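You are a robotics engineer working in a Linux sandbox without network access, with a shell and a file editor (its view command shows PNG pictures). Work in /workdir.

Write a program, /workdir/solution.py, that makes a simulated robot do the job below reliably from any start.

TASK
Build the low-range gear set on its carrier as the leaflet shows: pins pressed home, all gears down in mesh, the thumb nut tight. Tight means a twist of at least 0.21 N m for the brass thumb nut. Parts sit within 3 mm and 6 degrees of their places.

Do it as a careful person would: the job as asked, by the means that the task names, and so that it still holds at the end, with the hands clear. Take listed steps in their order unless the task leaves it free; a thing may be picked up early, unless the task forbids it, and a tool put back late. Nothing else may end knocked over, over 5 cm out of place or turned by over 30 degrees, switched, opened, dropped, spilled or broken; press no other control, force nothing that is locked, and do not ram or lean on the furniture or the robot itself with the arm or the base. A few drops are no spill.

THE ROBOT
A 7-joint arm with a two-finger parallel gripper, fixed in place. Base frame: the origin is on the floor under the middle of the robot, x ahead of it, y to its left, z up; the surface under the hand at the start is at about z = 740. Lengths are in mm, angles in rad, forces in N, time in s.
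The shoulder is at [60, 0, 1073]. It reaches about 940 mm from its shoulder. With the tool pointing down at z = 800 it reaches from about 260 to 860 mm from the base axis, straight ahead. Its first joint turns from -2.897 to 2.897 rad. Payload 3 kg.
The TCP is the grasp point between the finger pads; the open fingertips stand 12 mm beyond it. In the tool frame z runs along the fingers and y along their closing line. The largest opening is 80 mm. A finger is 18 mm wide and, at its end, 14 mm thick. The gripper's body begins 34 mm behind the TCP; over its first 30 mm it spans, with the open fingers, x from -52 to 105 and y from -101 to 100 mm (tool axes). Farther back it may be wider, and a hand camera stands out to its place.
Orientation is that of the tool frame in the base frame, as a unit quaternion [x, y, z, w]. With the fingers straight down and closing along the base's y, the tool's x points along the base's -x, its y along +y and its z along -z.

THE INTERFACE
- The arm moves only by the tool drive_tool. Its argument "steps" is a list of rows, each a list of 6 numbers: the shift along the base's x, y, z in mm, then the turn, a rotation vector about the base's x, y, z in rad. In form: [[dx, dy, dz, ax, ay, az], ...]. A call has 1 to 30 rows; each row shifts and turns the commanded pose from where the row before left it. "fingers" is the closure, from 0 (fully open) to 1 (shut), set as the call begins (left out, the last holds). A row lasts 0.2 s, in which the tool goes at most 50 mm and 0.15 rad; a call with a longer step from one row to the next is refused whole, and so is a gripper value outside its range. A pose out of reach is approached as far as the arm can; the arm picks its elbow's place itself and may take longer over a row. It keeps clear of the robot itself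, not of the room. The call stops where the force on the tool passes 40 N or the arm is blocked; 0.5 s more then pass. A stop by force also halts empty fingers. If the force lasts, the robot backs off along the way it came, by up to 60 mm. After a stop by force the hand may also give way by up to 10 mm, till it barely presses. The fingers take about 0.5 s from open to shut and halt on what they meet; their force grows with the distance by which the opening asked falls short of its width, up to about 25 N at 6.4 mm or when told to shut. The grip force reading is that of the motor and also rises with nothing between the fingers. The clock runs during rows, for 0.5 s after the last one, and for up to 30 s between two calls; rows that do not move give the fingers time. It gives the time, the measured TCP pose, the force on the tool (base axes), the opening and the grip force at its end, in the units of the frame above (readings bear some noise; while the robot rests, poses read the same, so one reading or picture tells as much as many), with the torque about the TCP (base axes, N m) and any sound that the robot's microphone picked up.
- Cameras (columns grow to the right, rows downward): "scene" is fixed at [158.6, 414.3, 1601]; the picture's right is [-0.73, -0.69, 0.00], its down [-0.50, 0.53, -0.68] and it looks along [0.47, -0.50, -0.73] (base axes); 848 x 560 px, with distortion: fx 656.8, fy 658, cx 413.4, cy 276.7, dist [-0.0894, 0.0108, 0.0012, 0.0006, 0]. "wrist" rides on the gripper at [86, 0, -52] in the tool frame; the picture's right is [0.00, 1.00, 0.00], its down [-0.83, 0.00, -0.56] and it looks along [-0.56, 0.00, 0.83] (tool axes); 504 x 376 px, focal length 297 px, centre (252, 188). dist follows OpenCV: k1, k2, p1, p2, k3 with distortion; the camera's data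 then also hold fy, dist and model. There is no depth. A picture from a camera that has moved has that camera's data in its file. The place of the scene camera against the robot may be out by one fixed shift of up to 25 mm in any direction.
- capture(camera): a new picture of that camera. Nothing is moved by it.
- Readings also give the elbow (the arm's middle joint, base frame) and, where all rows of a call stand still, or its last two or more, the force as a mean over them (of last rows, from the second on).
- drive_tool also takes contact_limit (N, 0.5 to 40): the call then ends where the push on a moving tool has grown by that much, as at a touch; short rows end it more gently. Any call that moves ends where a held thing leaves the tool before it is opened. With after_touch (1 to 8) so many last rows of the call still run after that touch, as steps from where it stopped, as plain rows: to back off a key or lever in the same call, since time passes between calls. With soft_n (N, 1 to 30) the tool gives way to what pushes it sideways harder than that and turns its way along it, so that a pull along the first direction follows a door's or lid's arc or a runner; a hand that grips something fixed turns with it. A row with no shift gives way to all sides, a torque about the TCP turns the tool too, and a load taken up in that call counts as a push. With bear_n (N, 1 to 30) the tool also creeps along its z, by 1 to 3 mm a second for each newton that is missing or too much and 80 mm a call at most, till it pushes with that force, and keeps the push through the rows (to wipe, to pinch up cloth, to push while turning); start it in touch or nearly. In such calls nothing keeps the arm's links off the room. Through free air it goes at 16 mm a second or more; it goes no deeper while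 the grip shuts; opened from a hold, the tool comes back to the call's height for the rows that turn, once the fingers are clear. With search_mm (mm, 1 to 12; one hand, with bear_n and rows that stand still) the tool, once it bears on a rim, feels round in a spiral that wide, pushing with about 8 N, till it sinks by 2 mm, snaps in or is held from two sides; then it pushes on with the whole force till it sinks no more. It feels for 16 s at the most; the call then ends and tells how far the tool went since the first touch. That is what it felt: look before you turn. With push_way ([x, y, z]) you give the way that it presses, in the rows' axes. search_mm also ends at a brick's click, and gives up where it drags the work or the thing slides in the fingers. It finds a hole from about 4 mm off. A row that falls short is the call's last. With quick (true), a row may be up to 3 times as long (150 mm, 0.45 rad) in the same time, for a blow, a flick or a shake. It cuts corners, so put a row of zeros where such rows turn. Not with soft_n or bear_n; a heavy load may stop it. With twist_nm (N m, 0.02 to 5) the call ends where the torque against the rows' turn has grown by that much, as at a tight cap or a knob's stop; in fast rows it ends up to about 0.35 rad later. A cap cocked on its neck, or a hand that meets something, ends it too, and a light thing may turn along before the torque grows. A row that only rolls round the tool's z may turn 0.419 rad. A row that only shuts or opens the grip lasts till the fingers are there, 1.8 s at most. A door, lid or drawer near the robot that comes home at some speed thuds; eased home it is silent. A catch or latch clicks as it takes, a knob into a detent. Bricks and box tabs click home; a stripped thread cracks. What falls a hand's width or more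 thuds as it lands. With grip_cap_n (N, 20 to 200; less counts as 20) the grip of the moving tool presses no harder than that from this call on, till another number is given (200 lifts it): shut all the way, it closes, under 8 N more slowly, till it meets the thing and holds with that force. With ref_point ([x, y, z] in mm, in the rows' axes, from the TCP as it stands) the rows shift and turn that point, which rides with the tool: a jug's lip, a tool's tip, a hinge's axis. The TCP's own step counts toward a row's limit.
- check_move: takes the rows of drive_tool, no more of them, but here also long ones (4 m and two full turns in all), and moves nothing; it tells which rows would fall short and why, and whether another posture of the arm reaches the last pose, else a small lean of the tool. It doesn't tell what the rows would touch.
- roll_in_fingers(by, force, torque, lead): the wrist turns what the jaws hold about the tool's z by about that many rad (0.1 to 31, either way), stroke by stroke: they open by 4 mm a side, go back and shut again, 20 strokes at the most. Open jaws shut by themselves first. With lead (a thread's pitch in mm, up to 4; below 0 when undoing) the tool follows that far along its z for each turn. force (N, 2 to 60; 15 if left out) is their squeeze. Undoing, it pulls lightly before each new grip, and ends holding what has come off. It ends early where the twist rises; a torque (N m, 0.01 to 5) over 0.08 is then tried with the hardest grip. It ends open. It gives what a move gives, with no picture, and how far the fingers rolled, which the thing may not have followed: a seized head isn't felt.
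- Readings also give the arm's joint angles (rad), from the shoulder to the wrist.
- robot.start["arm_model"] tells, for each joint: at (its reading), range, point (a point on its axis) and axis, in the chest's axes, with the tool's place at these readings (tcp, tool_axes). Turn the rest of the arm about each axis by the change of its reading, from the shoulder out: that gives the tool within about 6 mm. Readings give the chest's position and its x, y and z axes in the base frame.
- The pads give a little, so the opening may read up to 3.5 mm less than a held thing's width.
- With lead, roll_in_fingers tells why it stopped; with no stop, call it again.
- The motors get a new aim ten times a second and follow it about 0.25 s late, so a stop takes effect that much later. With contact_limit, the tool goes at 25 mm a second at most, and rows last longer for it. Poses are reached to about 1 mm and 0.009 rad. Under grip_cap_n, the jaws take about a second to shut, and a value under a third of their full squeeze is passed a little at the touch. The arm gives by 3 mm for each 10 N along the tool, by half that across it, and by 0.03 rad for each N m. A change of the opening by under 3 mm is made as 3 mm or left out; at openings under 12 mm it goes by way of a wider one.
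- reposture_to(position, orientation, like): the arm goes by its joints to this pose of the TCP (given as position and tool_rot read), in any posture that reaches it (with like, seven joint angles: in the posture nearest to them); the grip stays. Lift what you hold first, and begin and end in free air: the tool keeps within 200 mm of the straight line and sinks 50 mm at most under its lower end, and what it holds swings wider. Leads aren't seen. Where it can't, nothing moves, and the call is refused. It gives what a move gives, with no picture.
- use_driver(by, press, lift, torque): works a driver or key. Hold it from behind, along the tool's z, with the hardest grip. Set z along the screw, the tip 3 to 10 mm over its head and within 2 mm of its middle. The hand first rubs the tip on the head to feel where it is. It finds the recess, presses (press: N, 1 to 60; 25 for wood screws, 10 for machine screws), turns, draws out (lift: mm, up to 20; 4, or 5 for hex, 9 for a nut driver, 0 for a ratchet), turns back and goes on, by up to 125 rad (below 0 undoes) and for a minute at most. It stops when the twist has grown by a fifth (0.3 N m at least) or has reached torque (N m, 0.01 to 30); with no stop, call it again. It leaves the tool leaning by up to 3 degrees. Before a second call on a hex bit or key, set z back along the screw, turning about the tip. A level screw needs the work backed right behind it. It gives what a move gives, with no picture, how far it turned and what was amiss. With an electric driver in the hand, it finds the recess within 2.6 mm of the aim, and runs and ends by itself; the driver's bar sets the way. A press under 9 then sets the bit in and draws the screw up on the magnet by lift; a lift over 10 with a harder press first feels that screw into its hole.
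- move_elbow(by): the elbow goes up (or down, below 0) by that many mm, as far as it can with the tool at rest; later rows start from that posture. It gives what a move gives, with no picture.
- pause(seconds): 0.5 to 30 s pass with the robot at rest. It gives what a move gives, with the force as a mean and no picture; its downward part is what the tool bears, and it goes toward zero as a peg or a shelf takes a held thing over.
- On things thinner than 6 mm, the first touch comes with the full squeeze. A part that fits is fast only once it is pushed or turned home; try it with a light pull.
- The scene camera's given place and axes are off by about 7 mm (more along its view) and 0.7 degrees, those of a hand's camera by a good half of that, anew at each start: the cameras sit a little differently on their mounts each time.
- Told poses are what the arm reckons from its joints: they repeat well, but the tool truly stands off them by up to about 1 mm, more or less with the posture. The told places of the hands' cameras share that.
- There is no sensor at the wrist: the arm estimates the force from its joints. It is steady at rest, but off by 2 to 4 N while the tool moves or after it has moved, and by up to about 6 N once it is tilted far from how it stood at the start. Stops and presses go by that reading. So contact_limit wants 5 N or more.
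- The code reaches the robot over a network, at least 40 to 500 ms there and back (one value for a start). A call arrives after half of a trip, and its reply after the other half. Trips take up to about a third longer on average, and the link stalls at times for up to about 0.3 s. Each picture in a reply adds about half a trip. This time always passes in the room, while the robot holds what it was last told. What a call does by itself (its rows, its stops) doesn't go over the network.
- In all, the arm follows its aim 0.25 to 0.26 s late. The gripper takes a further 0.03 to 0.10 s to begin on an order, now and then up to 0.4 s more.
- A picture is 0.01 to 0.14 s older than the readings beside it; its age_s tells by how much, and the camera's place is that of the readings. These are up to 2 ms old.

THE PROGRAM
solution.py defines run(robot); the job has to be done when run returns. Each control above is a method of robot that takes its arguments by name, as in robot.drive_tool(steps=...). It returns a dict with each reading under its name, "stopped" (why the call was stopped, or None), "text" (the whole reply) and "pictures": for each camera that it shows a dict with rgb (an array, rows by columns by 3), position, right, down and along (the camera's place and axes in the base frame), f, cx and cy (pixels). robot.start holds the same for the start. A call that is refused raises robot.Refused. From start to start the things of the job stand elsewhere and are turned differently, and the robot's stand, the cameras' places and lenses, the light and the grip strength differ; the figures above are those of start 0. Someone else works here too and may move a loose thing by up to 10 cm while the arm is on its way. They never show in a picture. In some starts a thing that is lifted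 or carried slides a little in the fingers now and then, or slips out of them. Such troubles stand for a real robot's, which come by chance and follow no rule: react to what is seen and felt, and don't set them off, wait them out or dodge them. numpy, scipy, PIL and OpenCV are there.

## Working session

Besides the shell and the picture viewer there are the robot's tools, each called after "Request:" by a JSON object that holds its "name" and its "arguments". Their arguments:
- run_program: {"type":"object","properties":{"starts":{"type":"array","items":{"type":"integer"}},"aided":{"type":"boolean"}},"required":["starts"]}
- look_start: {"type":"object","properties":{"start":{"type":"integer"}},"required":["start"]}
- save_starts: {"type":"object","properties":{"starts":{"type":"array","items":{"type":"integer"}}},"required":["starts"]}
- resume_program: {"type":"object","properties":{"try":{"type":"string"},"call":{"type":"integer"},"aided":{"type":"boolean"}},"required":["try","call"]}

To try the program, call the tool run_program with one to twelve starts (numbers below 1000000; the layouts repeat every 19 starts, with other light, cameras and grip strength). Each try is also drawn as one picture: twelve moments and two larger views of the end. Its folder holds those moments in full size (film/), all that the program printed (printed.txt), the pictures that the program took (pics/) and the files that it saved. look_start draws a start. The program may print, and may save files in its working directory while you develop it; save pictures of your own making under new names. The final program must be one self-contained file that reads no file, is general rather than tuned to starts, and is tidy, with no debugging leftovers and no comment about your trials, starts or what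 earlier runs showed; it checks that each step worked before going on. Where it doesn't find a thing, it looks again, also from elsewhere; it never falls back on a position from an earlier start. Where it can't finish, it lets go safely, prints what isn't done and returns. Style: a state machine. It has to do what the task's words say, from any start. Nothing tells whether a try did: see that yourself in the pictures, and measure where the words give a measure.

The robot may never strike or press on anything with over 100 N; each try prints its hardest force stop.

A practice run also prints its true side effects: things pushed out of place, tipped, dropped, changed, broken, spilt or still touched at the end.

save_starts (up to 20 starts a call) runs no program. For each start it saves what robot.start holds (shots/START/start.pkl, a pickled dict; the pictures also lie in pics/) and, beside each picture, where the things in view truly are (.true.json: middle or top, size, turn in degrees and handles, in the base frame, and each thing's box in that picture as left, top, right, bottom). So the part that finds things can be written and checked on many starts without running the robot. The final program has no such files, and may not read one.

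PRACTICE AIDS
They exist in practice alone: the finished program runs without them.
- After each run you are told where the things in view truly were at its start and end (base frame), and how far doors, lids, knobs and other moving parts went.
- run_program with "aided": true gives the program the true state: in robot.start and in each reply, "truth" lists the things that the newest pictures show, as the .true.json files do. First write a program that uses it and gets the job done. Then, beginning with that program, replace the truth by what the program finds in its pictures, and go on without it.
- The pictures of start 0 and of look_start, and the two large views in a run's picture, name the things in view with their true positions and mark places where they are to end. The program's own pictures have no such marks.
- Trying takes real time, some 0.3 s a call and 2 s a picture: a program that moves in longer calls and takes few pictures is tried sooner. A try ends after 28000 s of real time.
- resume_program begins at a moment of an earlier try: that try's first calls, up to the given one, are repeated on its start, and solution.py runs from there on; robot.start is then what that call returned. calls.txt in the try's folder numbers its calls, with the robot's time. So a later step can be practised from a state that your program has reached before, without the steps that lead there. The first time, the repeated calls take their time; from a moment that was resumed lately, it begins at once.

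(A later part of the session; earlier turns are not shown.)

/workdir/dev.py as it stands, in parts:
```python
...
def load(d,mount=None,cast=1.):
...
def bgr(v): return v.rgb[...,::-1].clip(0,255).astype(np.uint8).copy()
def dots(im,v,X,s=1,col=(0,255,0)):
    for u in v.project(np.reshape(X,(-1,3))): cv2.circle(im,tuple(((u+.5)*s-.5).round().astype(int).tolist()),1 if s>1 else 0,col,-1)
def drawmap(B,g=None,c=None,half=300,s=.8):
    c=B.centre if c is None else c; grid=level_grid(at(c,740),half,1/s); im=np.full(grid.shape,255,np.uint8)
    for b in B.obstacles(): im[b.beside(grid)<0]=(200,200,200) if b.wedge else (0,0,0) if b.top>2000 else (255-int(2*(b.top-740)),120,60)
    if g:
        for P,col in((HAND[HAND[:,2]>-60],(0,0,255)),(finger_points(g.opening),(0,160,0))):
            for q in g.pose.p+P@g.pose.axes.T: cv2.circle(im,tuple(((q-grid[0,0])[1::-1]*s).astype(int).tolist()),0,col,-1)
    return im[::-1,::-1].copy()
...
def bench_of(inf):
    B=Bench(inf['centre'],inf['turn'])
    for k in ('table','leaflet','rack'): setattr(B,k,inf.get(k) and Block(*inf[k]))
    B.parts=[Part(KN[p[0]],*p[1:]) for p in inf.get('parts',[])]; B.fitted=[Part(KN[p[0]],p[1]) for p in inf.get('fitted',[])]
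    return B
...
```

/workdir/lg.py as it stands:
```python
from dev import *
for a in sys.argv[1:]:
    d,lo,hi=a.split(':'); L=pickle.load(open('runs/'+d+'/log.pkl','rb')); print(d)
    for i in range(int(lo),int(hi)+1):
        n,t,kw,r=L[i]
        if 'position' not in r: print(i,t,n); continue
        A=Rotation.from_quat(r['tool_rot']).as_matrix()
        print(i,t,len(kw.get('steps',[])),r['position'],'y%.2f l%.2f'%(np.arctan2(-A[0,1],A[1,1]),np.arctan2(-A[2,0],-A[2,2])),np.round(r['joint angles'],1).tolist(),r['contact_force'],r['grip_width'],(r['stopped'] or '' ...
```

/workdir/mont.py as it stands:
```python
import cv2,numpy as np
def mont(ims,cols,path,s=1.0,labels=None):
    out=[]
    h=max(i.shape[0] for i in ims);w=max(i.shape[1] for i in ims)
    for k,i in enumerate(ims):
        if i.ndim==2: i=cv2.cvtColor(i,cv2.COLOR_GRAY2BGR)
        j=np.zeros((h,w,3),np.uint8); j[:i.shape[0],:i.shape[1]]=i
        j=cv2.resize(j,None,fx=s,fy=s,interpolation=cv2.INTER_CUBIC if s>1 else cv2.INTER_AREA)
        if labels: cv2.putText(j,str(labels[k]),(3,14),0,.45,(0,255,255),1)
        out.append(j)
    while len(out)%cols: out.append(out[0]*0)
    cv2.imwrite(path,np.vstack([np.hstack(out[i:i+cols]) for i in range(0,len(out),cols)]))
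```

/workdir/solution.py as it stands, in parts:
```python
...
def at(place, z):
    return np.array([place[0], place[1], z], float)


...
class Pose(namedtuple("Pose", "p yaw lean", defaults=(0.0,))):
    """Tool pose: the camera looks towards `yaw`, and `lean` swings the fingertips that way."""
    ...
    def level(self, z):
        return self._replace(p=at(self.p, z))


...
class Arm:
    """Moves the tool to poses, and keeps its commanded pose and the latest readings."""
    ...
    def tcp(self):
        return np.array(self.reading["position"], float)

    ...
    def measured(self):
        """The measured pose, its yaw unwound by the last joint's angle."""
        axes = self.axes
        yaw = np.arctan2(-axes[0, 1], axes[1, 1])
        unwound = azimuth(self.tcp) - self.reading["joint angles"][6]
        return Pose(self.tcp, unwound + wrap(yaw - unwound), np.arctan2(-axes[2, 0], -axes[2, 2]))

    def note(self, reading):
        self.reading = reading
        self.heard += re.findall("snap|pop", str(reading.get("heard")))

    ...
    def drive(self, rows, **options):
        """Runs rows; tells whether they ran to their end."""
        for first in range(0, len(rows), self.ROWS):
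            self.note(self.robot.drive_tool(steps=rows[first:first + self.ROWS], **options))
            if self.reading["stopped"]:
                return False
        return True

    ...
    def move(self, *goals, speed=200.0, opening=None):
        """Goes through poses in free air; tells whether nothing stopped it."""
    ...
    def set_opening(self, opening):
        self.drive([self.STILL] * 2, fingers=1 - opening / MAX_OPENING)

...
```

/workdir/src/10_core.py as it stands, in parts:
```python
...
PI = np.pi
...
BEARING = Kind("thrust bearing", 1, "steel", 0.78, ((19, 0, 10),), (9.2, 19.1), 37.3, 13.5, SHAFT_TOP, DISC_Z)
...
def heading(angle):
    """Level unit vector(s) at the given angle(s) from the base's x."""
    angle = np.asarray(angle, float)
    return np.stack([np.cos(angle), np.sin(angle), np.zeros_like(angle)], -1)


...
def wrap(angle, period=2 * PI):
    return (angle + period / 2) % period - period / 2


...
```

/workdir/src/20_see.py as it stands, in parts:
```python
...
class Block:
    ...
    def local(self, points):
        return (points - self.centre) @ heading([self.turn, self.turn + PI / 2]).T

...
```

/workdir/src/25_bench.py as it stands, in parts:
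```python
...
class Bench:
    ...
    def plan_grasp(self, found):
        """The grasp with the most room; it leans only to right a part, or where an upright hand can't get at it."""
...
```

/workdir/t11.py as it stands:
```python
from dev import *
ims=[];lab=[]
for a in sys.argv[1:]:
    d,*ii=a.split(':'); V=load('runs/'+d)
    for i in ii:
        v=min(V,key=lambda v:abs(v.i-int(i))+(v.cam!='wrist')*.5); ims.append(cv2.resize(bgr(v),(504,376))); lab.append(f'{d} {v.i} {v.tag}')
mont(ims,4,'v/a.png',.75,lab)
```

Request:
{"name": "resume_program", "arguments": {"try": "025_start17", "call": 378, "aided": true}}

```text
start 17: the program ran to its end; ended at 1030 s after 41 calls; force stops 0; side effects: gs nut is still touched; picture: runs/026_start17/film.png
truly, at the start (base frame, mm): bronze bush middle [773.0, 18.0, 756.0], turned 96.0 degrees; planet gear middle [539.0, -137.0, 750.0], turned 20.0 degrees; bronze bush middle [486.0, 18.0, 756.0], turned -81.0 degrees; planet gear middle [468.0, 86.0, 750.0], turned 86.0 degrees; bronze bush middle [813.0, -223.0, 756.0], turned -103.0 degrees; planet gear middle [617.0, -103.0, 750.0], turned 176.0 degrees; bronze bush middle [698.0, -414.0, 756.0], turned 158.0 degrees; planet gear middle [614.0, -353.0, 750.0], turned 73.0 degrees; thrust bearing middle [709.0, 260.0, 745.0], turned -112.0 degrees; sun gear middle [721.0, 180.0, 750.0], turned -100.0 degrees; ring gear middle [557.0, 222.0, 750.0], turned -104.0 degrees; carrier cross middle [803.0, 368.0, 752.0], turned 127.0 degrees; planet pin middle [717.0, -121.0, 770.0], turned -99.0 degrees; planet pin middle [710.0, -165.0, 770.0], turned -99.0 degrees; planet pin middle [703.0, -208.0, 770.0], turned -99.0 degrees; planet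 pin middle [696.0, -251.0, 770.0], turned -99.0 degrees
truly, at the end (base frame, mm): planet gear middle [581.0, 48.0, 800.0], turned 164.0 degrees; bronze bush middle [638.0, -8.0, 796.0], turned -111.0 degrees; planet gear middle [582.0, -8.0, 800.0], turned -44.0 degrees; bronze bush middle [581.0, 48.0, 796.0], turned 46.0 degrees; planet gear middle [638.0, 48.0, 800.0], turned -174.0 degrees; planet gear middle [637.0, -8.0, 800.0], turned 114.0 degrees; thrust bearing middle [610.0, 20.0, 785.0], turned -68.0 degrees; sun gear middle [610.0, 20.0, 800.0], turned -70.0 degrees; ring gear middle [608.0, 19.0, 800.0], turned -28.0 degrees; carrier cross middle [610.0, 20.0, 824.0], turned -91.0 degrees; planet pin middle [582.0, 48.0, 796.0], turned 81.0 degrees; planet pin middle [582.0, -8.0, 796.0], turned 147.0 degrees; planet pin middle [638.0, -8.0, 796.0], turned -100.0 degrees; brass thumb nut middle [610.0, 20.0, 844.0], turned 97.0 degrees; pin holder middle [706.0, -186.0, 750.0], turned -99.0 degrees; leaflet middle [923.0, 23.0, 873.0], turned -89.0 degrees
{'name': 'planet pin', 'centre': [638.0, -8.0, 796.0], 'size': [10.0, 10.0, 53.0], 'yaw': -100.0, 'tilt': 0, 'foot_top_z': [770.0, 823.0]}
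at [608.8  19.4 851.4] yaw 143.3 Tz 0.08 F 0.1   []
free 0.1 [608.8  20.2 851.4] yaw 135.1 Tz 0.09 F 0.0 e commanded pose is now the measured one  []
free 0.2 [608.8  19.7 851.3] yaw 126.0 Tz 0.0 F 0.0   []
grip [608.6  20.  850.8] yaw 143.2 Tz -0.02 F 20.1   []
turn [609.1  20.2 850.7] yaw 110.9 Tz -0.21 F 20.0 e commanded pose is now the measured one  []
turn [609.1  20.3 850.7] yaw 110.6 Tz -0.12 F 19.3 e commanded pose is now the measured one  []
turn [609.1  20.3 850.6] yaw 110.2 Tz -0.1 F 19.8 e commanded pose is now the measured one  []
turn [609.1  20.5 850.6] yaw 106.5 Tz 0.26 F 20.4   []
turn [609.2  20.5 850.6] yaw 101.6 Tz 0.26 F 20.2   []
turn [609.3  20.8 850.6] yaw 96.9 Tz 0.1 F 20.1   []
turn [609.5  19.7 850.6] yaw 92.3 Tz 0.11 F 19.4   []
turn [609.4  20.7 850.4] yaw 87.6 Tz 0.06 F 20.2   []
turn [609.4  20.4 850.3] yaw 83.4 Tz 0.34 F 20.6   []
turn [609.6  20.6 850.3] yaw 78.6 Tz 0.3 F 20.0   []
turn [609.6  20.4 850.3] yaw 74.0 Tz 0.23 F 20.1   []
turn [609.8  20.2 850.5] yaw 69.2 Tz -0.09 F 20.4   []
turn [610.   20.8 850.7] yaw 64.6 Tz 0.0 F 20.3   []
turn [609.8  20.3 850.8] yaw 60.5 Tz 0.13 F 19.7   []
```

```bash
cd /workdir && cat > exp3.py <<'EOF'

np.set_printoptions(precision=2, suppress=True, linewidth=200)
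def run(robot):
    arm = Arm(robot)
    p = Pose(at([608.7, 19.7], 851), 2.5)
    def nut(tag):
        txt = '%s z %.1f yaw %.0f %s %s %s' % (tag, arm.tcp[2], np.degrees(arm.measured().yaw - p.yaw), (arm.reading['stopped'] or '')[:60], arm.reading.get('heard', ''), arm.reading.get('fingers rolled', ''))
        arm.aim = arm.measured(); arm.set_opening(42); arm.move(arm.aim.level(880), p.level(880))
        print(txt, [(t['centre'][2], t['yaw']) for t in robot.capture(camera='wrist')['truth'] if 'nut' in t['name']])
    def turn(a, rate, **kw):
        arm.move(p); arm.set_opening(0); arm.drive([[0, 0, 0, 0, 0, -rate]] * round(a / rate), **kw); nut('turn %s %s %s' % (a, rate, kw))
    def roll(z, **kw):
        arm.move(p.level(z)); arm.note(robot.roll_in_fingers(**kw)); nut('roll %s' % kw)
    nut('start')
    for k in range(4): turn(0.4, .04)
    turn(1.5, .05, twist_nm=.3)
    turn(1.5, .1)
    turn(1.5, .1)
    roll(853, by=3, lead=1.5, torque=.35)
    roll(853, by=3, lead=1.5, torque=.35, force=60)
    roll(853, by=3, torque=.25)
    roll(853, by=3, torque=.25, force=60)
    roll(853, by=3)
    print(arm.robot.roll_in_fingers(by=1, lead=1.5, torque=.3)['text'])
EOF
cat src/*.py exp3.py > solution.py
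```

```text
(no output)
```

Request:
{"name": "resume_program", "arguments": {"try": "025_start17", "call": 378, "aided": true}}

```text
start 17: the program ran to its end; ended at 1170 s after 72 calls; force stops 0; side effects: none; picture: runs/027_start17/film.png
truly, at the start (base frame, mm): bronze bush middle [773.0, 18.0, 756.0], turned 96.0 degrees; planet gear middle [539.0, -137.0, 750.0], turned 20.0 degrees; bronze bush middle [486.0, 18.0, 756.0], turned -81.0 degrees; planet gear middle [468.0, 86.0, 750.0], turned 86.0 degrees; bronze bush middle [813.0, -223.0, 756.0], turned -103.0 degrees; planet gear middle [617.0, -103.0, 750.0], turned 176.0 degrees; bronze bush middle [698.0, -414.0, 756.0], turned 158.0 degrees; planet gear middle [614.0, -353.0, 750.0], turned 73.0 degrees; thrust bearing middle [709.0, 260.0, 745.0], turned -112.0 degrees; sun gear middle [721.0, 180.0, 750.0], turned -100.0 degrees; ring gear middle [557.0, 222.0, 750.0], turned -104.0 degrees; carrier cross middle [803.0, 368.0, 752.0], turned 127.0 degrees; planet pin middle [717.0, -121.0, 770.0], turned -99.0 degrees; planet pin middle [710.0, -165.0, 770.0], turned -99.0 degrees; planet pin middle [703.0, -208.0, 770.0], turned -99.0 degrees; planet pin middle [696.0, -251.0, 770.0], turned -99.0 degrees
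truly, at the end (base frame, mm): bronze bush middle [638.0, 48.0, 796.0], turned 167.0 degrees; planet gear middle [581.0, 48.0, 800.0], turned 164.0 degrees; planet gear middle [582.0, -8.0, 800.0], turned -44.0 degrees; bronze bush middle [581.0, 48.0, 796.0], turned 46.0 degrees; planet gear middle [638.0, 48.0, 800.0], turned -174.0 degrees; bronze bush middle [582.0, -8.0, 796.0], turned 33.0 degrees; planet gear middle [637.0, -8.0, 800.0], turned 114.0 degrees; sun gear middle [610.0, 20.0, 800.0], turned -70.0 degrees; ring gear middle [608.0, 19.0, 800.0], turned -28.0 degrees; carrier cross middle [610.0, 20.0, 824.0], turned -91.0 degrees; planet pin middle [638.0, 48.0, 796.0], turned -46.0 degrees; planet pin middle [582.0, -8.0, 796.0], turned 147.0 degrees; planet pin middle [638.0, -8.0, 796.0], turned -100.0 degrees; brass thumb nut middle [610.0, 20.0, 844.0], turned 87.0 degrees; pin holder middle [706.0, -186.0, 750.0], turned -99.0 degrees; leaflet middle [923.0, 23.0, 873.0], turned -89.0 degrees
start z 852.2 yaw -276   18.85 [(845.0, 125.0)]
turn 0.4 0.04 {} z 850.9 yaw -23    [(844.0, 108.0)]
turn 0.4 0.04 {} z 851.4 yaw -23    [(844.0, 99.0)]
turn 0.4 0.04 {} z 851.0 yaw -23    [(844.0, 98.0)]
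turn 0.4 0.04 {} z 850.8 yaw -23    [(844.0, 98.0)]
turn 1.5 0.05 {'twist_nm': 0.3} z 851.2 yaw -16 stopped in row 7: the torque grew by the amount asked; the c   [(844.0, 98.0)]
turn 1.5 0.1 {} z 851.7 yaw -86    [(844.0, 97.0)]
turn 1.5 0.1 {} z 851.2 yaw -85    [(844.0, 96.0)]
roll {'by': 3, 'lead': 1.5, 'torque': 0.35} z 854.0 yaw -172   3.002 [(844.0, 94.0)]
roll {'by': 3, 'lead': 1.5, 'torque': 0.35, 'force': 60} z 853.7 yaw -172   3.002 [(844.0, 94.0)]
roll {'by': 3, 'torque': 0.25} z 854.1 yaw -172   3.002 [(844.0, 91.0)]
roll {'by': 3, 'torque': 0.25, 'force': 60} z 853.4 yaw -69 the twist at the wrist rose to the torque asked for  1.117 [(844.0, 90.0)]
roll {'by': 3} z 855.1 yaw -170   3.002 [(844.0, 87.0)]
time_s: 1170.0
position: [608.3, 19.2, 879.9]
tool_rot: [0.95, -0.312, 0.002, 0.003]
contact_force: [-0.6, -0.9, -2.6]
mean force: [-0.68, -0.85, -2.5]
ft_torque: [0.13, -0.09, -0.01]
grip_width: 0.0
grasp_force: 13.7
joint angles: [-0.281, 0.309, 0.312, 2.225, -0.173, 0.627, -2.349]
elbow: [230.9, -22.9, 1350.0]
chest position: [-0.0, -0.1, 1072.8]
chest axes: [[1.0, 0.0, 0.0], [0.0, 1.0, 0.0], [0.0, 0.0, 1.0]]
fingers rolled: 0.0
strokes: 0
stopped: the jaws are shut, and hold nothing
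```

```bash
cd /workdir && cat > exp3.py <<'EOF'

np.set_printoptions(precision=2, suppress=True, linewidth=200)
def run(robot):
    arm = Arm(robot)
    p = Pose(at([608.7, 19.7], 851), 2.5)
    def nut():
        arm.aim = arm.measured(); arm.set_opening(42); arm.move(arm.aim.level(880), p.level(880))
        return [t['yaw'] for t in robot.capture(camera='wrist')['truth'] if 'nut' in t['name']]
    print(nut())
    for z, grip in ((851, 42), (850, 0), (853, 0), (856, 0), (850, 0)):
        out = []
        for tw in (.12, .16, .2, .24) if grip else (.6, .5, .45, .4, .35, .3, .25):
            r = []
            for k in range(2):
                arm.aim = arm.measured(); arm.set_opening(42); arm.move(p.level(z)); arm.set_opening(grip)
                arm.drive([[0, 0, 0, 0, 0, -.05]] * 24, twist_nm=tw)
                r.append('%.0f' % np.degrees(p.yaw - arm.measured().yaw) if arm.reading['stopped'] else '-')
            out.append(f'{tw}:' + '/'.join(r))
        print(z, grip, *out, nut())
EOF
cat src/*.py exp3.py > solution.py
```

```text
(no output)
```

Request:
{"name": "resume_program", "arguments": {"try": "025_start17", "call": 378, "aided": true}}

```text
start 17: the program ran to its end; ended at 1665 s after 275 calls; force stops 0; side effects: none; picture: runs/028_start17/film.png
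truly, at the start (base frame, mm): bronze bush middle [773.0, 18.0, 756.0], turned 96.0 degrees; planet gear middle [539.0, -137.0, 750.0], turned 20.0 degrees; bronze bush middle [486.0, 18.0, 756.0], turned -81.0 degrees; planet gear middle [468.0, 86.0, 750.0], turned 86.0 degrees; bronze bush middle [813.0, -223.0, 756.0], turned -103.0 degrees; planet gear middle [617.0, -103.0, 750.0], turned 176.0 degrees; bronze bush middle [698.0, -414.0, 756.0], turned 158.0 degrees; planet gear middle [614.0, -353.0, 750.0], turned 73.0 degrees; thrust bearing middle [709.0, 260.0, 745.0], turned -112.0 degrees; sun gear middle [721.0, 180.0, 750.0], turned -100.0 degrees; ring gear middle [557.0, 222.0, 750.0], turned -104.0 degrees; carrier cross middle [803.0, 368.0, 752.0], turned 127.0 degrees; planet pin middle [717.0, -121.0, 770.0], turned -99.0 degrees; planet pin middle [710.0, -165.0, 770.0], turned -99.0 degrees; planet pin middle [703.0, -208.0, 770.0], turned -99.0 degrees; planet pin middle [696.0, -251.0, 770.0], turned -99.0 degrees
truly, at the end (base frame, mm): bronze bush middle [638.0, 48.0, 796.0], turned 167.0 degrees; planet gear middle [581.0, 48.0, 800.0], turned 164.0 degrees; planet gear middle [582.0, -8.0, 800.0], turned -44.0 degrees; bronze bush middle [581.0, 48.0, 796.0], turned 46.0 degrees; planet gear middle [638.0, 48.0, 800.0], turned -174.0 degrees; bronze bush middle [582.0, -8.0, 796.0], turned 33.0 degrees; planet gear middle [638.0, -8.0, 800.0], turned 114.0 degrees; sun gear middle [610.0, 20.0, 800.0], turned -70.0 degrees; ring gear middle [608.0, 19.0, 800.0], turned -28.0 degrees; carrier cross middle [610.0, 20.0, 824.0], turned -91.0 degrees; planet pin middle [638.0, 48.0, 796.0], turned -46.0 degrees; planet pin middle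 [582.0, -8.0, 796.0], turned 147.0 degrees; planet pin middle [638.0, -8.0, 796.0], turned -100.0 degrees; brass thumb nut middle [610.0, 20.0, 844.0], turned 82.0 degrees; pin holder middle [706.0, -186.0, 750.0], turned -99.0 degrees; leaflet middle [923.0, 23.0, 873.0], turned -89.0 degrees
[125.0]
851 42 0.12:-/- 0.16:-/19 0.2:-/- 0.24:-/- [125.0]
850 0 0.6:-/17 0.5:63/- 0.45:-/16 0.4:-/- 0.35:19/- 0.3:-/48 0.25:20/22 [91.0]
853 0 0.6:-/- 0.5:-/- 0.45:-/- 0.4:-/14 0.35:24/- 0.3:1/25 0.25:1/1 [87.0]
856 0 0.6:-/- 0.5:-/- 0.45:-/- 0.4:5/- 0.35:-/- 0.3:2/- 0.25:2/4 [84.0]
850 0 0.6:-/- 0.5:31/- 0.45:-/- 0.4:6/28 0.35:-/7 0.3:7/5 0.25:5/5 [82.0]
```

```bash
cd /workdir && python3 - <<'EOF'
from dev import *
for d in sorted(glob.glob('runs/01[126]_*')+glob.glob('runs/025_*')):
    L=pickle.load(open(d+'/log.pkl','rb'))
    F=[r['grasp_force'] for n,t,kw,r in L if t=='carry' and r.get('grip_width',0)>5]
    print(d[5:],np.median(F),[(round(r['fingers rolled'],1),'T'*bool(r['stopped'])) for n,t,kw,r in L if n=='roll_in_fingers'])
EOF
```

```text
011_start1 41.0 [(18.9, ''), (15.7, ''), (8.4, 'T')]
011_start11 29.0 [(18.2, ''), (15.9, ''), (4.3, 'T')]
011_start14 21.0 [(18.9, ''), (15.7, ''), (7.5, 'T')]
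011_start15 25.0 []
011_start4 40.9 []
011_start6 28.0 [(18.9, ''), (15.7, ''), (7.2, 'T')]
011_start8 23.1 [(18.9, ''), (15.7, ''), (7.8, 'T')]
011_start9 43.0 []
012_start14 20.95 []
012_start4 41.0 []
016_start1 41.0 [(18.9, ''), (15.7, ''), (3.9, 'T')]
016_start8 22.9 []
016_start9 43.1 [(18.3, ''), (15.7, ''), (7.3, 'T')]
025_start10 35.0 [(18.9, ''), (15.7, ''), (11.3, 'T')]
025_start12 40.9 []
025_start13 21.0 [(18.7, ''), (15.7, ''), (7.3, ''), (0.5, 'T')]
025_start15 25.0 [(18.9, ''), (15.7, ''), (8.4, ''), (0.8, 'T')]
025_start16 30.0 [(18.9, ''), (15.7, ''), (5.8, 'T')]
025_start17 19.95 [(18.9, ''), (18.9, ''), (15.7, ''), (15.7, ''), (9.4, ''), (15.7, '')]
025_start18 33.9 [(18.3, ''), (15.7, ''), (4.1, 'T')]
025_start3 30.0 []
025_start5 25.3 []
025_start7 20.1 [(18.9, ''), (18.9, ''), (1.2, 'T')]
```

```bash
cd /workdir && grep -v "^ *$" runs/025_start12/printed.txt | cut -c1-160 | sed -n 1,90p | grep -v "choose\|examine pin"; python3 t11.py 025_start12:39:41:43:45:47:49:51:164:167:170:173:180
```

```text
   0 #0 locate_carrier pin 17
  16 #10 survey pin 17
      ok reposture [0.3 0.3 0.5] None [0.209, -0.653, 0.005, 2.793, 0.005, 1.0, -0.007] 31.7
  46 #26 sight pin 17
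  55 #29 pick pin 17 [ 720.8 -171.4  744. ] [-0.6  0.  11.5]
  62 #33 carry pin 17 [ 0.1  0.  41.9] 9.3
      #35 {} [638.8, 148.1, 915.3] [-1.2, -0.8, -0.1] 0.0 the held thing left the tool;  thud
      FELL [([631.0, 112.0, 785.0], 90)] from [ 720.8 -171.4  744. ] centre [610.8 119.5 780. ]
  70 #36 lost pin 17
  70 #36 survey pin 17
  92 #51 sight pin 17
 107 #54 pick pin 17 [ 720.9 -127.2  744. ] [-0.8  0.  11.5]
 114 #58 carry pin 17 [ 0.1  0.  41.9] 9.3
 122 #60 align pin 17
      truth inhand [ 0.6 -0.5  0.1] tilt 0
 124 #62 fit pin 17 [ 0.1  0.  41.9] 9.3
      #63 {'contact_limit': 10} [639.5, 148.0, 820.2] [-1.2, 1.4, 3.3] 9.3 changed by as much as was aske 
      #64 {'bear_n': 10, 'search_mm': 4} [639.2, 148.7, 813.2] [-1.6, 1.3, 2.5] 9.3 it sank and bears again, or is 
 132 #65 check_seat pin 17
 134 #66 press_pins pin 16
      #69 {'contact_limit': 36} [639.4, 148.2, 835.0] [-0.2, -0.6, 17.6] 0.0 None snap
 142 #70 press_pins pin 16
 142 #70 sight pin 16
 151 #73 pick pin 16 [720.8 -83.2 744. ] [-0.7  0.  11.5]
 159 #77 carry pin 16 [ 0.3  0.  41.8] 9.0
 164 #79 align pin 16
      truth inhand [ 1.  -0.9 -0.1] tilt 1
 166 #81 fit pin 16 [ 0.3  0.  41.8] 9.0
      #82 {'contact_limit': 10} [642.6, 89.6, 830.5] [-0.3, -1.8, 2.0] 9.0 changed by as much as was aske 
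 169 #82 lost pin 16
 169 #82 park pin 16 [ 0.3  0.  41.8] 9.0
 180 #85 sight pin 16
 191 #88 pick pin 16 [ 610.6 -248.9  740. ] [-0.4  0.  22. ]
 198 #92 carry pin 16 [ 0.5  0.  42.6] 9.0
      #93 {} [610.8, -224.2, 828.2] [-2.5, 0.4, 1.5] 0.0 the held thing left the tool;  
      FELL [([605.0, -218.0, 750.0], 79), ([631.0, 112.0, 785.0], 90)] from [ 610.6 -248.9  740. ] centre [610.8 119.5 780. ]
 200 #94 lost pin 16
 200 #94 survey pin 16
 222 #109 sight pin 16
 239 #112 pick pin 16 [720.9 -39.1 744. ] [-0.1  0.  13.5]
 246 #116 carry pin 16 [ 0.   0.  42.3] 9.0
 252 #118 align pin 16
      truth inhand [ 0.8 -0.5 -0.4] tilt 1
 254 #120 fit pin 16 [ 0.   0.  42.3] 9.0
      #121 {'contact_limit': 10} [640.5, 90.6, 832.0] [-0.4, 0.3, 2.3] 9.0 changed by as much as was aske 
 257 #121 lost pin 16
 257 #121 park pin 16 [ 0.   0.  42.3] 9.0
      #123 {'contact_limit': 6} [416.3, -223.0, 782.4] [-3.0, -0.2, 1.3] 9.0 changed by as much as was aske 
 268 #124 sight pin 16
 283 #127 pick pin 16 [ 415.  -223.2  740. ] [-0.6  0.  26.6]
 290 #131 carry pin 16 [-0.2  0.  42.8] 9.0
 298 #133 align pin 16
      truth inhand [-0.7 -0.5 -0.6] tilt 1
 300 #135 fit pin 16 [-0.2  0.  42.8] 9.0
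      #136 {'contact_limit': 10} [640.5, 91.6, 830.2] [0.1, 0.5, -0.6] 9.0 changed by as much as was aske 
 303 #136 lost pin 16
 303 #136 park pin 16 [-0.2  0.  42.8] 9.0
      #138 {'contact_limit': 6} [415.2, -222.7, 782.7] [-2.2, -0.3, 1.6] 9.0 changed by as much as was aske 
 314 #139 sight pin 16
 330 #142 pick pin 16 [ 414.6 -222.3  740. ] [-0.6  0.  27. ]
 337 #146 carry pin 16 [ 0.6  0.  42.1] 9.0
 344 #148 align pin 16
      truth inhand [-0.3 -0.2 -0.4] tilt 1
 347 #150 fit pin 16 [ 0.6  0.  42.1] 9.0
      #151 {'contact_limit': 10} [639.7, 90.8, 821.1] [-2.3, -0.1, 1.2] 9.0 changed by as much as was aske 
      #152 {'bear_n': 10, 'search_mm': 4} [637.9, 91.0, 813.4] [-1.4, -1.8, 1.6] 9.0 it sank and bears again, or is 
 354 #153 check_seat pin 16
 356 #154 press_pins pin 15
      #157 {'contact_limit': 36} [639.5, 91.4, 835.1] [-1.6, -2.5, 20.2] 0.0 None snap
      #158 {} [640.3, 91.4, 877.3] [-1.3, -1.1, -0.7] 0.0 None pop
 364 #158 press_pins pin 15
      #161 {'contact_limit': 36} [638.8, 91.9, 834.8] [-2.3, -0.5, 20.8] 0.0 None snap
 372 #162 press_pins pin 15
 372 #162 sight pin 15
 385 #165 doubt pin 15
 385 #165 sight pin 15
 396 #168 doubt pin 15
```

View /workdir/v/a.png

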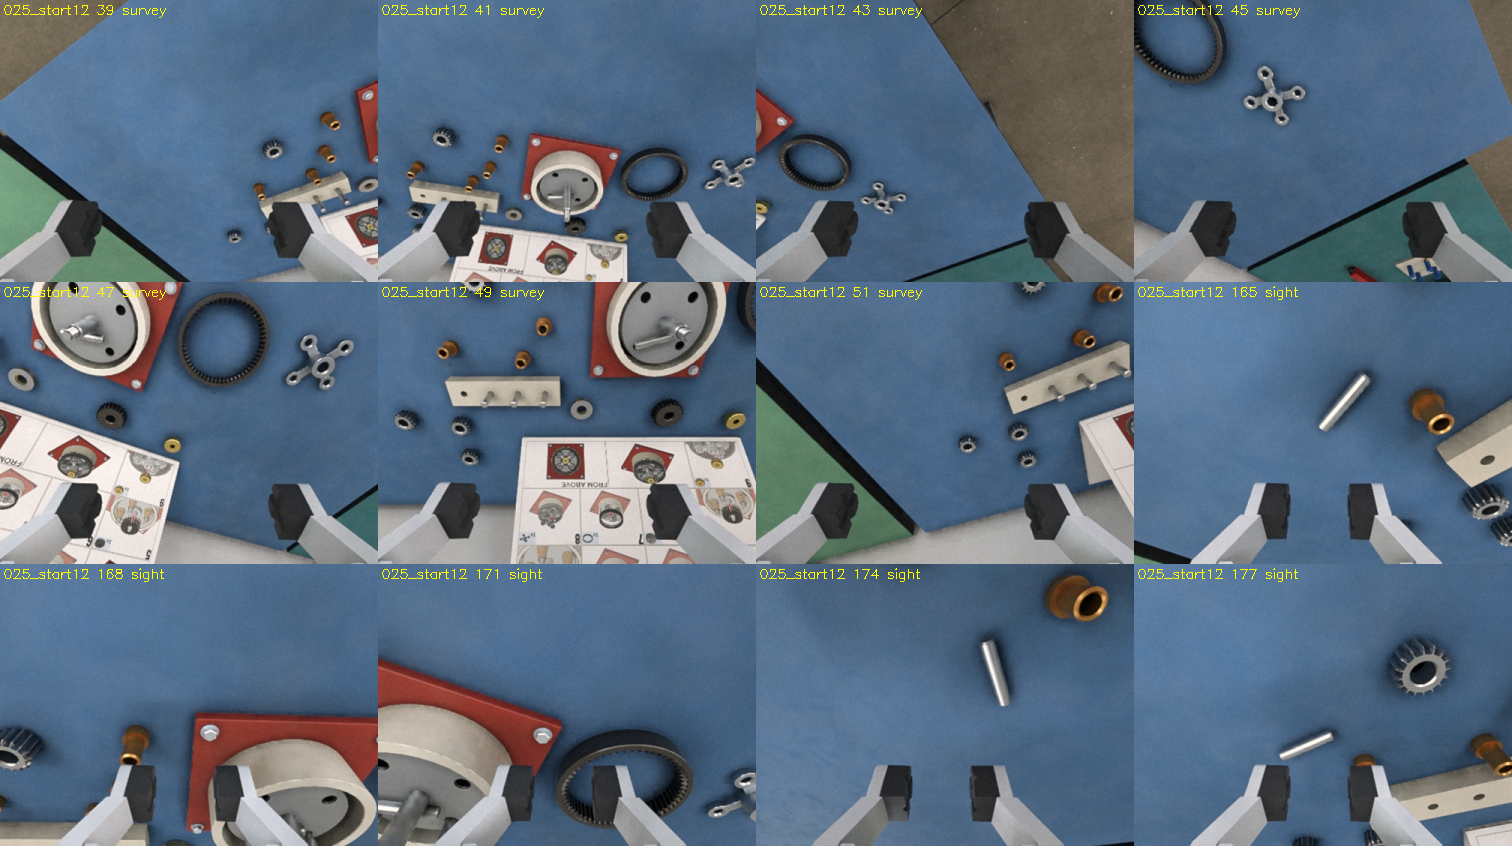

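```bash
cd /workdir && python3 t11.py 025_start5:86:88:90:114 025_start3:199:205:207:209 && python3 lg.py 025_start3:180:181 025_start3:197:203 025_start3:213:218 | cut -c1-170; grep -n "pick thrust" runs/025_start3/printed.txt; python3 - <<'EOF'
from dev import *
V=load('runs/025_start3'); v=[v for v in V if v.tag=='sight' and v.kind is BEARING][0]
B=bench_of(v.info); p=[p for p in B.parts if p.kind is BEARING][0]; g=B.plan_grasp(p); print(g.pose,g.room,B.leaflet, B.leaflet.local(p.foot))
a=cv2.imread('v/a.png'); m=drawmap(B,g,p.foot,250,1.0); s=bgr(V[0]); s=cv2.resize(s,(760,501))
row=np.zeros((501,a.shape[1],3),np.uint8); row[:,:501]=m[:501,:501]; row[:,520:1280]=s
cv2.imwrite('v/a.png',np.vstack([a,row]))
EOF
```

```text
025_start3
180 sight 3 [638.7, 50.0, 916.8] y0.78 l0.00 [-0.3, 0.3, 0.4, 2.1, -0.2, 0.8, -0.6] [0.4, 1.4, 0.0] 0.0   
181 sight 23 [890.7, 289.0, 810.1] y-3.01 l-0.64 [0.1, 1.4, 0.5, 0.8, -1.0, 0.5, -2.4] [4.0, 1.9, 0.6] 55.7  the force on the tool passed it  
025_start3
197 survey capture
198 sight 2 [531.6, -337.1, 1030.0] y-0.62 l0.00 [-0.2, 0.1, -0.5, 2.0, 0.1, 1.0, -0.1] [2.0, 1.0, -0.7] 79.7   
199 sight 30 [891.2, 289.9, 880.0] y-3.00 l-0.65 [0.2, 1.2, 0.3, 1.0, -0.7, 0.5, -2.5] [2.3, 0.9, -0.8] 55.7   
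200 sight 3 [891.7, 289.3, 806.5] y-3.01 l-0.65 [0.2, 1.3, 0.2, 0.8, -0.7, 0.4, -2.5] [2.5, 2.5, -2.0] 55.7   
201 sight capture
202 pick 2 [891.9, 289.5, 786.8] y-3.00 l-0.65 [0.2, 1.4, 0.2, 0.8, -0.7, 0.4, -2.5] [1.8, 1.2, 1.0] 55.7   
203 pick 8 [891.1, 289.9, 773.6] y-3.01 l-0.65 [0.2, 1.4, 0.2, 0.7, -0.7, 0.4, -2.5] [1.0, 1.4, 1.6] 55.7 the force on the tool changed by  
025_start3
213 sight 2 [858.7, 292.3, 944.9] y2.46 l-0.49 [0.4, 1.3, 0.0, 0.5, -0.5, 1.2, -1.9] [2.9, 1.8, 1.3] 79.7   
214 sight 9 [891.7, 287.6, 815.3] y3.08 l-0.65 [0.3, 1.3, 0.1, 0.8, -0.7, 0.5, -2.3] [4.3, -0.1, 0.3] 55.7   
215 pick 2 [891.7, 289.2, 793.9] y3.09 l-0.65 [0.3, 1.4, 0.1, 0.7, -0.6, 0.5, -2.3] [4.4, 1.5, 0.9] 55.7   
216 pick 8 [891.9, 289.3, 764.6] y3.09 l-0.65 [0.3, 1.5, 0.1, 0.6, -0.6, 0.5, -2.3] [4.4, 1.4, 0.2] 55.7   
217 pick 2 [892.0, 289.0, 764.4] y3.09 l-0.65 [0.3, 1.5, 0.1, 0.5, -0.6, 0.5, -2.3] [4.3, 1.4, 0.1] 0.0   
218 pick 2 [892.0, 289.1, 764.5] y3.09 l-0.65 [0.3, 1.5, 0.1, 0.5, -0.6, 0.5, -2.3] [4.4, 1.4, 0.1] 55.0   
110: 397 #201 pick thrust bearing 9 [891.2 289.4 740. ] [  3.3  -0.7 -15. ]
118: 412 #214 pick thrust bearing 9 [891.9 288.8 749. ] [ 3.1 -0.7 -6. ]
125: 429 #229 pick thrust bearing 9 [843.6 288.9 748.9] [-0.3  0.4 10.1]
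132: 451 #245 pick thrust bearing 9 [844.  288.3 752. ] [ 2.5 -0.7  8.9]
139: 467 #260 pick thrust bearing 9 [843.6 288.7 749. ] [-0.2  0.4 10.5]
Pose(p=array([890.85, 289.02, 756.5 ]), yaw=np.float64(3.280015943778549), lean=-0.65) -14.983281218251946 Block(centre=array([924.56,  21.02, 740.  ]), top=1008.0, half=(95.0, 213.0), turn=np.float64(0.03644368080571815), radius=0.0, wedge=True) [-23.93 269.05]
```

View /workdir/v/a.png

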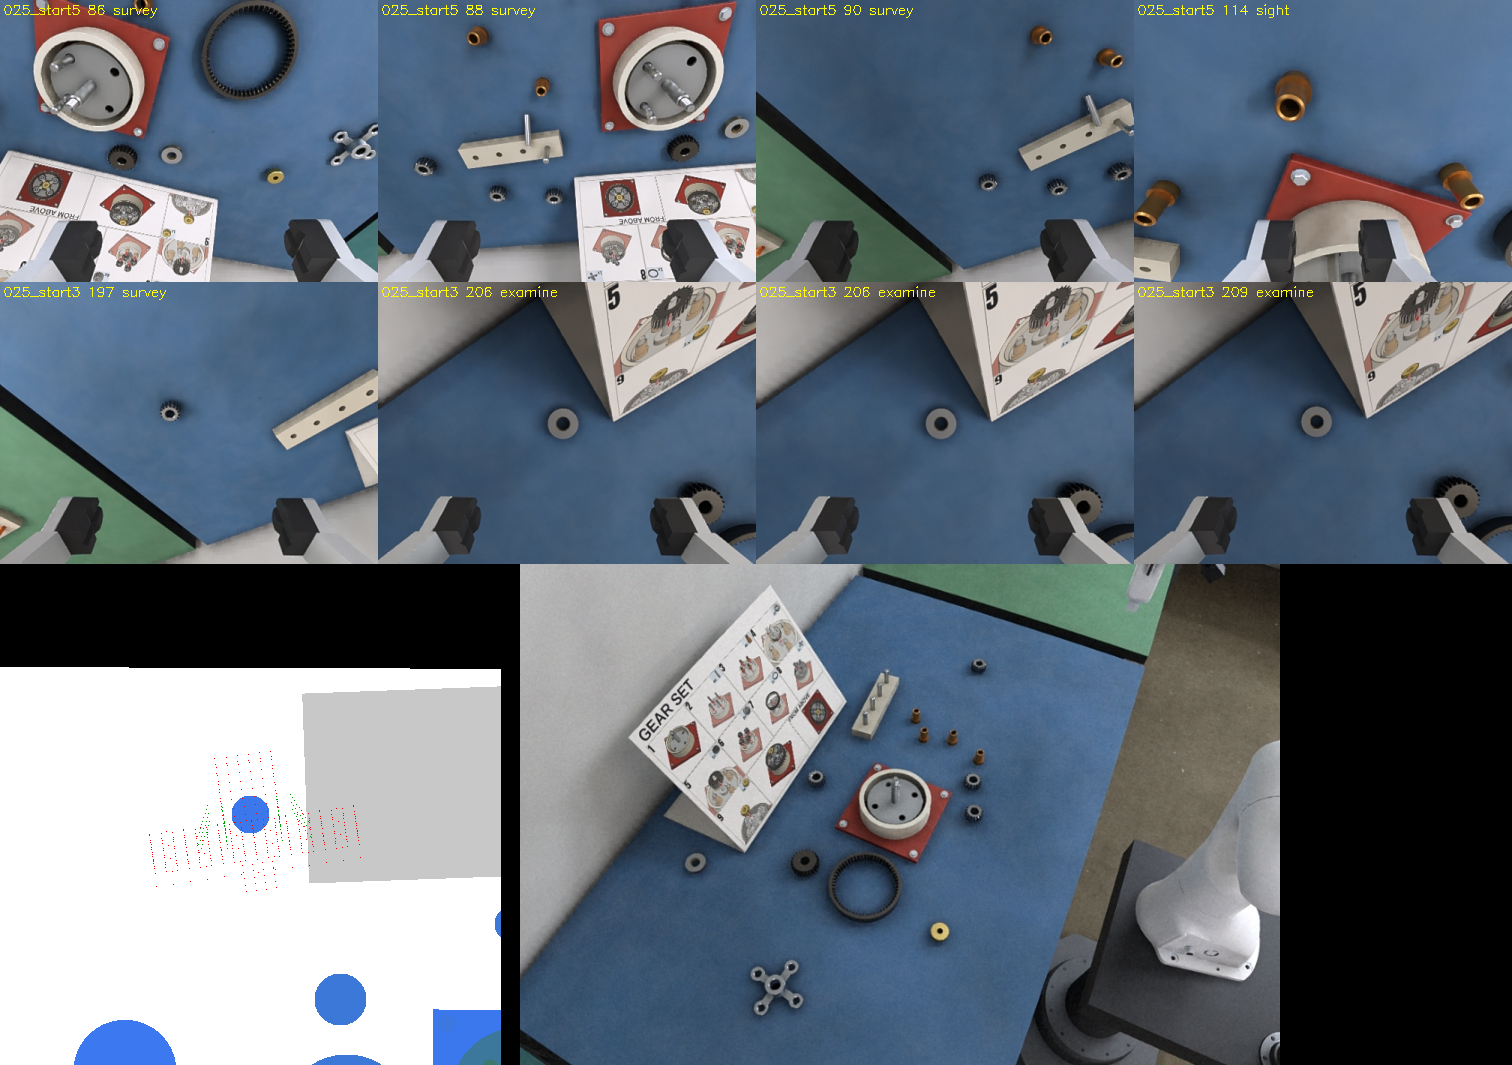

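```bash
cd /workdir && cat > t21.py <<'EOF'
from dev import *
ims=[]
for d in sorted(glob.glob('runs/025_*')+glob.glob('runs/016_*')):
    V=load(d); v=[v for v in V if v.tag=='sight'][0]; B=bench_of(v.info)
    t=[t for u in V for t in (u.truth or []) if t['name']=='leaflet'][0]
    print(d[5:],t['size'],t['yaw'],t['tilt'],t['foot_top_z'],'local',B.leaflet.local(np.array(t['centre'])),'dturn %.3f'%wrap(B.leaflet.turn-np.radians(t['yaw']),PI/2),'wall',B.table.half[0]-B.table.local(np.array(t['centre']))[0])
    if d.endswith('start3'):
        for u in [u for u in V if u.i in(22,24,26,206)]:
            im=bgr(u); b=B.leaflet; A=heading([b.turn,b.turn+PI/2])
            P=lambda x,y,z: at(b.centre+np.array([x*b.half[0],y*b.half[1]])@A,z)
            for p,q in[(P(-1,-1,740),P(-1,1,740)),(P(-1,1,740),P(1,1,740)),(P(-1,-1,740),P(1,-1,740)),(P(-1,1,740),P(1,1,b.top)),(P(-1,-1,740),P(1,-1,b.top))]: dots(im,u,np.linspace(p,q,120))
            ims.append(im)
mont(ims,4,'v/a.png',.9,['']*4)
EOF
python3 t21.py
```

```text
Traceback (most recent call last):
  File "/workdir/t21.py", line 5, in <module>
    t=[t for u in V for t in (u.truth or []) if t['name']=='leaflet'][0]
      ~~~~~~~~~~~~~~~~~~~~~~~~~~~~~~~~~~~~~~~~~~~~~~~~~~~~~~~~~~~~~~~^^^
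IndexError: list index out of range
```

View /workdir/v/a.png

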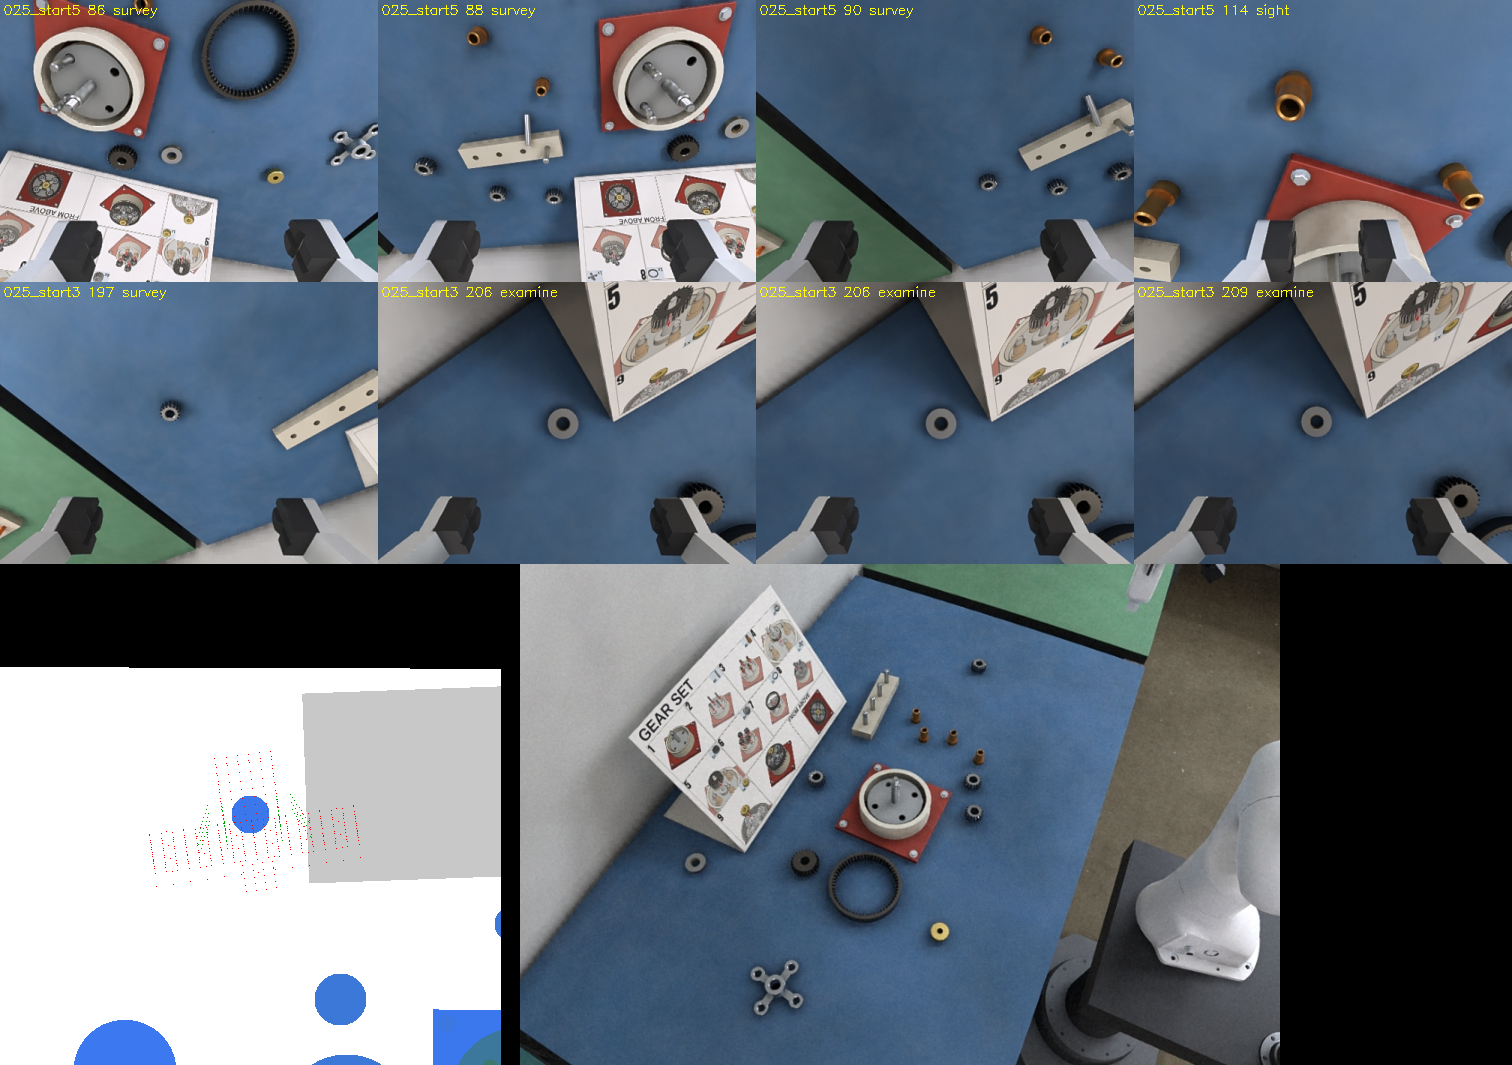

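```bash
cd /workdir && sed -i "s/t\['name'\]=='leaflet'\]\[0\]/'leaflet' in t['name']]\n    if not t: print(d,{t['name'] for u in V for t in (u.truth or [])}); continue\n    t=t[0]/" t21.py && python3 t21.py
```

```text
runs/016_start1 {'planet gear', 'bronze bush', 'sun gear', 'planet pin', 'carrier cross', 'ring gear', 'thrust bearing'}
runs/016_start8 {'planet gear', 'bronze bush', 'sun gear', 'planet pin', 'carrier cross', 'ring gear', 'thrust bearing'}
runs/016_start9 {'planet gear', 'bronze bush', 'sun gear', 'planet pin', 'carrier cross', 'ring gear', 'thrust bearing'}
runs/025_start10 {'planet gear', 'bronze bush', 'sun gear', 'planet pin', 'carrier cross', 'ring gear', 'thrust bearing'}
025_start12 [420.0, 193.0, 265.0] -90.0 0 [740.0, 1005.0] local [-1.96 -4.45] dturn 0.024 wall 115.77462944425065
runs/025_start13 {'planet gear', 'bronze bush', 'sun gear', 'planet pin', 'carrier cross', 'ring gear', 'thrust bearing'}
025_start15 [420.0, 193.0, 265.0] -89.0 0 [740.0, 1005.0] local [2.39 2.26] dturn 0.001 wall 113.17860717738125
runs/025_start16 {'planet gear', 'bronze bush', 'sun gear', 'planet pin', 'carrier cross', 'ring gear', 'thrust bearing'}
runs/025_start17 {'planet gear', 'bronze bush', 'sun gear', 'planet pin', 'carrier cross', 'ring gear', 'thrust bearing'}
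025_start18 [420.0, 193.0, 265.0] -90.0 0 [740.0, 1005.0] local [-2.15  0.66] dturn 0.014 wall 120.65091840789262
runs/025_start3 {'planet gear', 'bronze bush', 'sun gear', 'planet pin', 'carrier cross', 'ring gear', 'thrust bearing'}
runs/025_start5 {'planet gear', 'bronze bush', 'sun gear', 'planet pin', 'carrier cross', 'ring gear', 'thrust bearing'}
runs/025_start7 {'planet gear', 'bronze bush', 'sun gear', 'planet pin', 'carrier cross', 'ring gear', 'thrust bearing'}Traceback (most recent call last):
  File "/workdir/t21.py", line 15, in <module>
    mont(ims,4,'v/a.png',.9,['']*4)
    ~~~~^^^^^^^^^^^^^^^^^^^^^^^^^^^
  File "/workdir/mont.py", line 4, in mont
    h=max(i.shape[0] for i in ims);w=max(i.shape[1] for i in ims)
ValueError: max() iterable argument is empty
```

```bash
cd /workdir && cat > t21.py <<'EOF'
from dev import *
ims=[]
V=load('runs/025_start3'); v=[v for v in V if v.tag=='sight'][0]; B=bench_of(v.info)
for u in [u for u in V if u.i in(20,22,24,206,21,23,19) and u.cam=='wrist']:
    im=bgr(u); b=B.leaflet; A=heading([b.turn,b.turn+PI/2])
    P=lambda x,y,z: at(b.centre+np.array([x*b.half[0],y*b.half[1]])@A,z)
    for p,q in[(P(-1,-1,740),P(-1,1,740)),(P(-1,1,740),P(1,1,740)),(P(-1,-1,740),P(1,-1,740)),(P(-1,1,740),P(1,1,b.top)),(P(-1,-1,740),P(1,-1,b.top))]: dots(im,u,np.linspace(p,q,120))
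    ims.append(im)
mont(ims,4,'v/a.png',.9,['']*len(ims))
EOF
python3 t21.py
```

```text
(no output)
```

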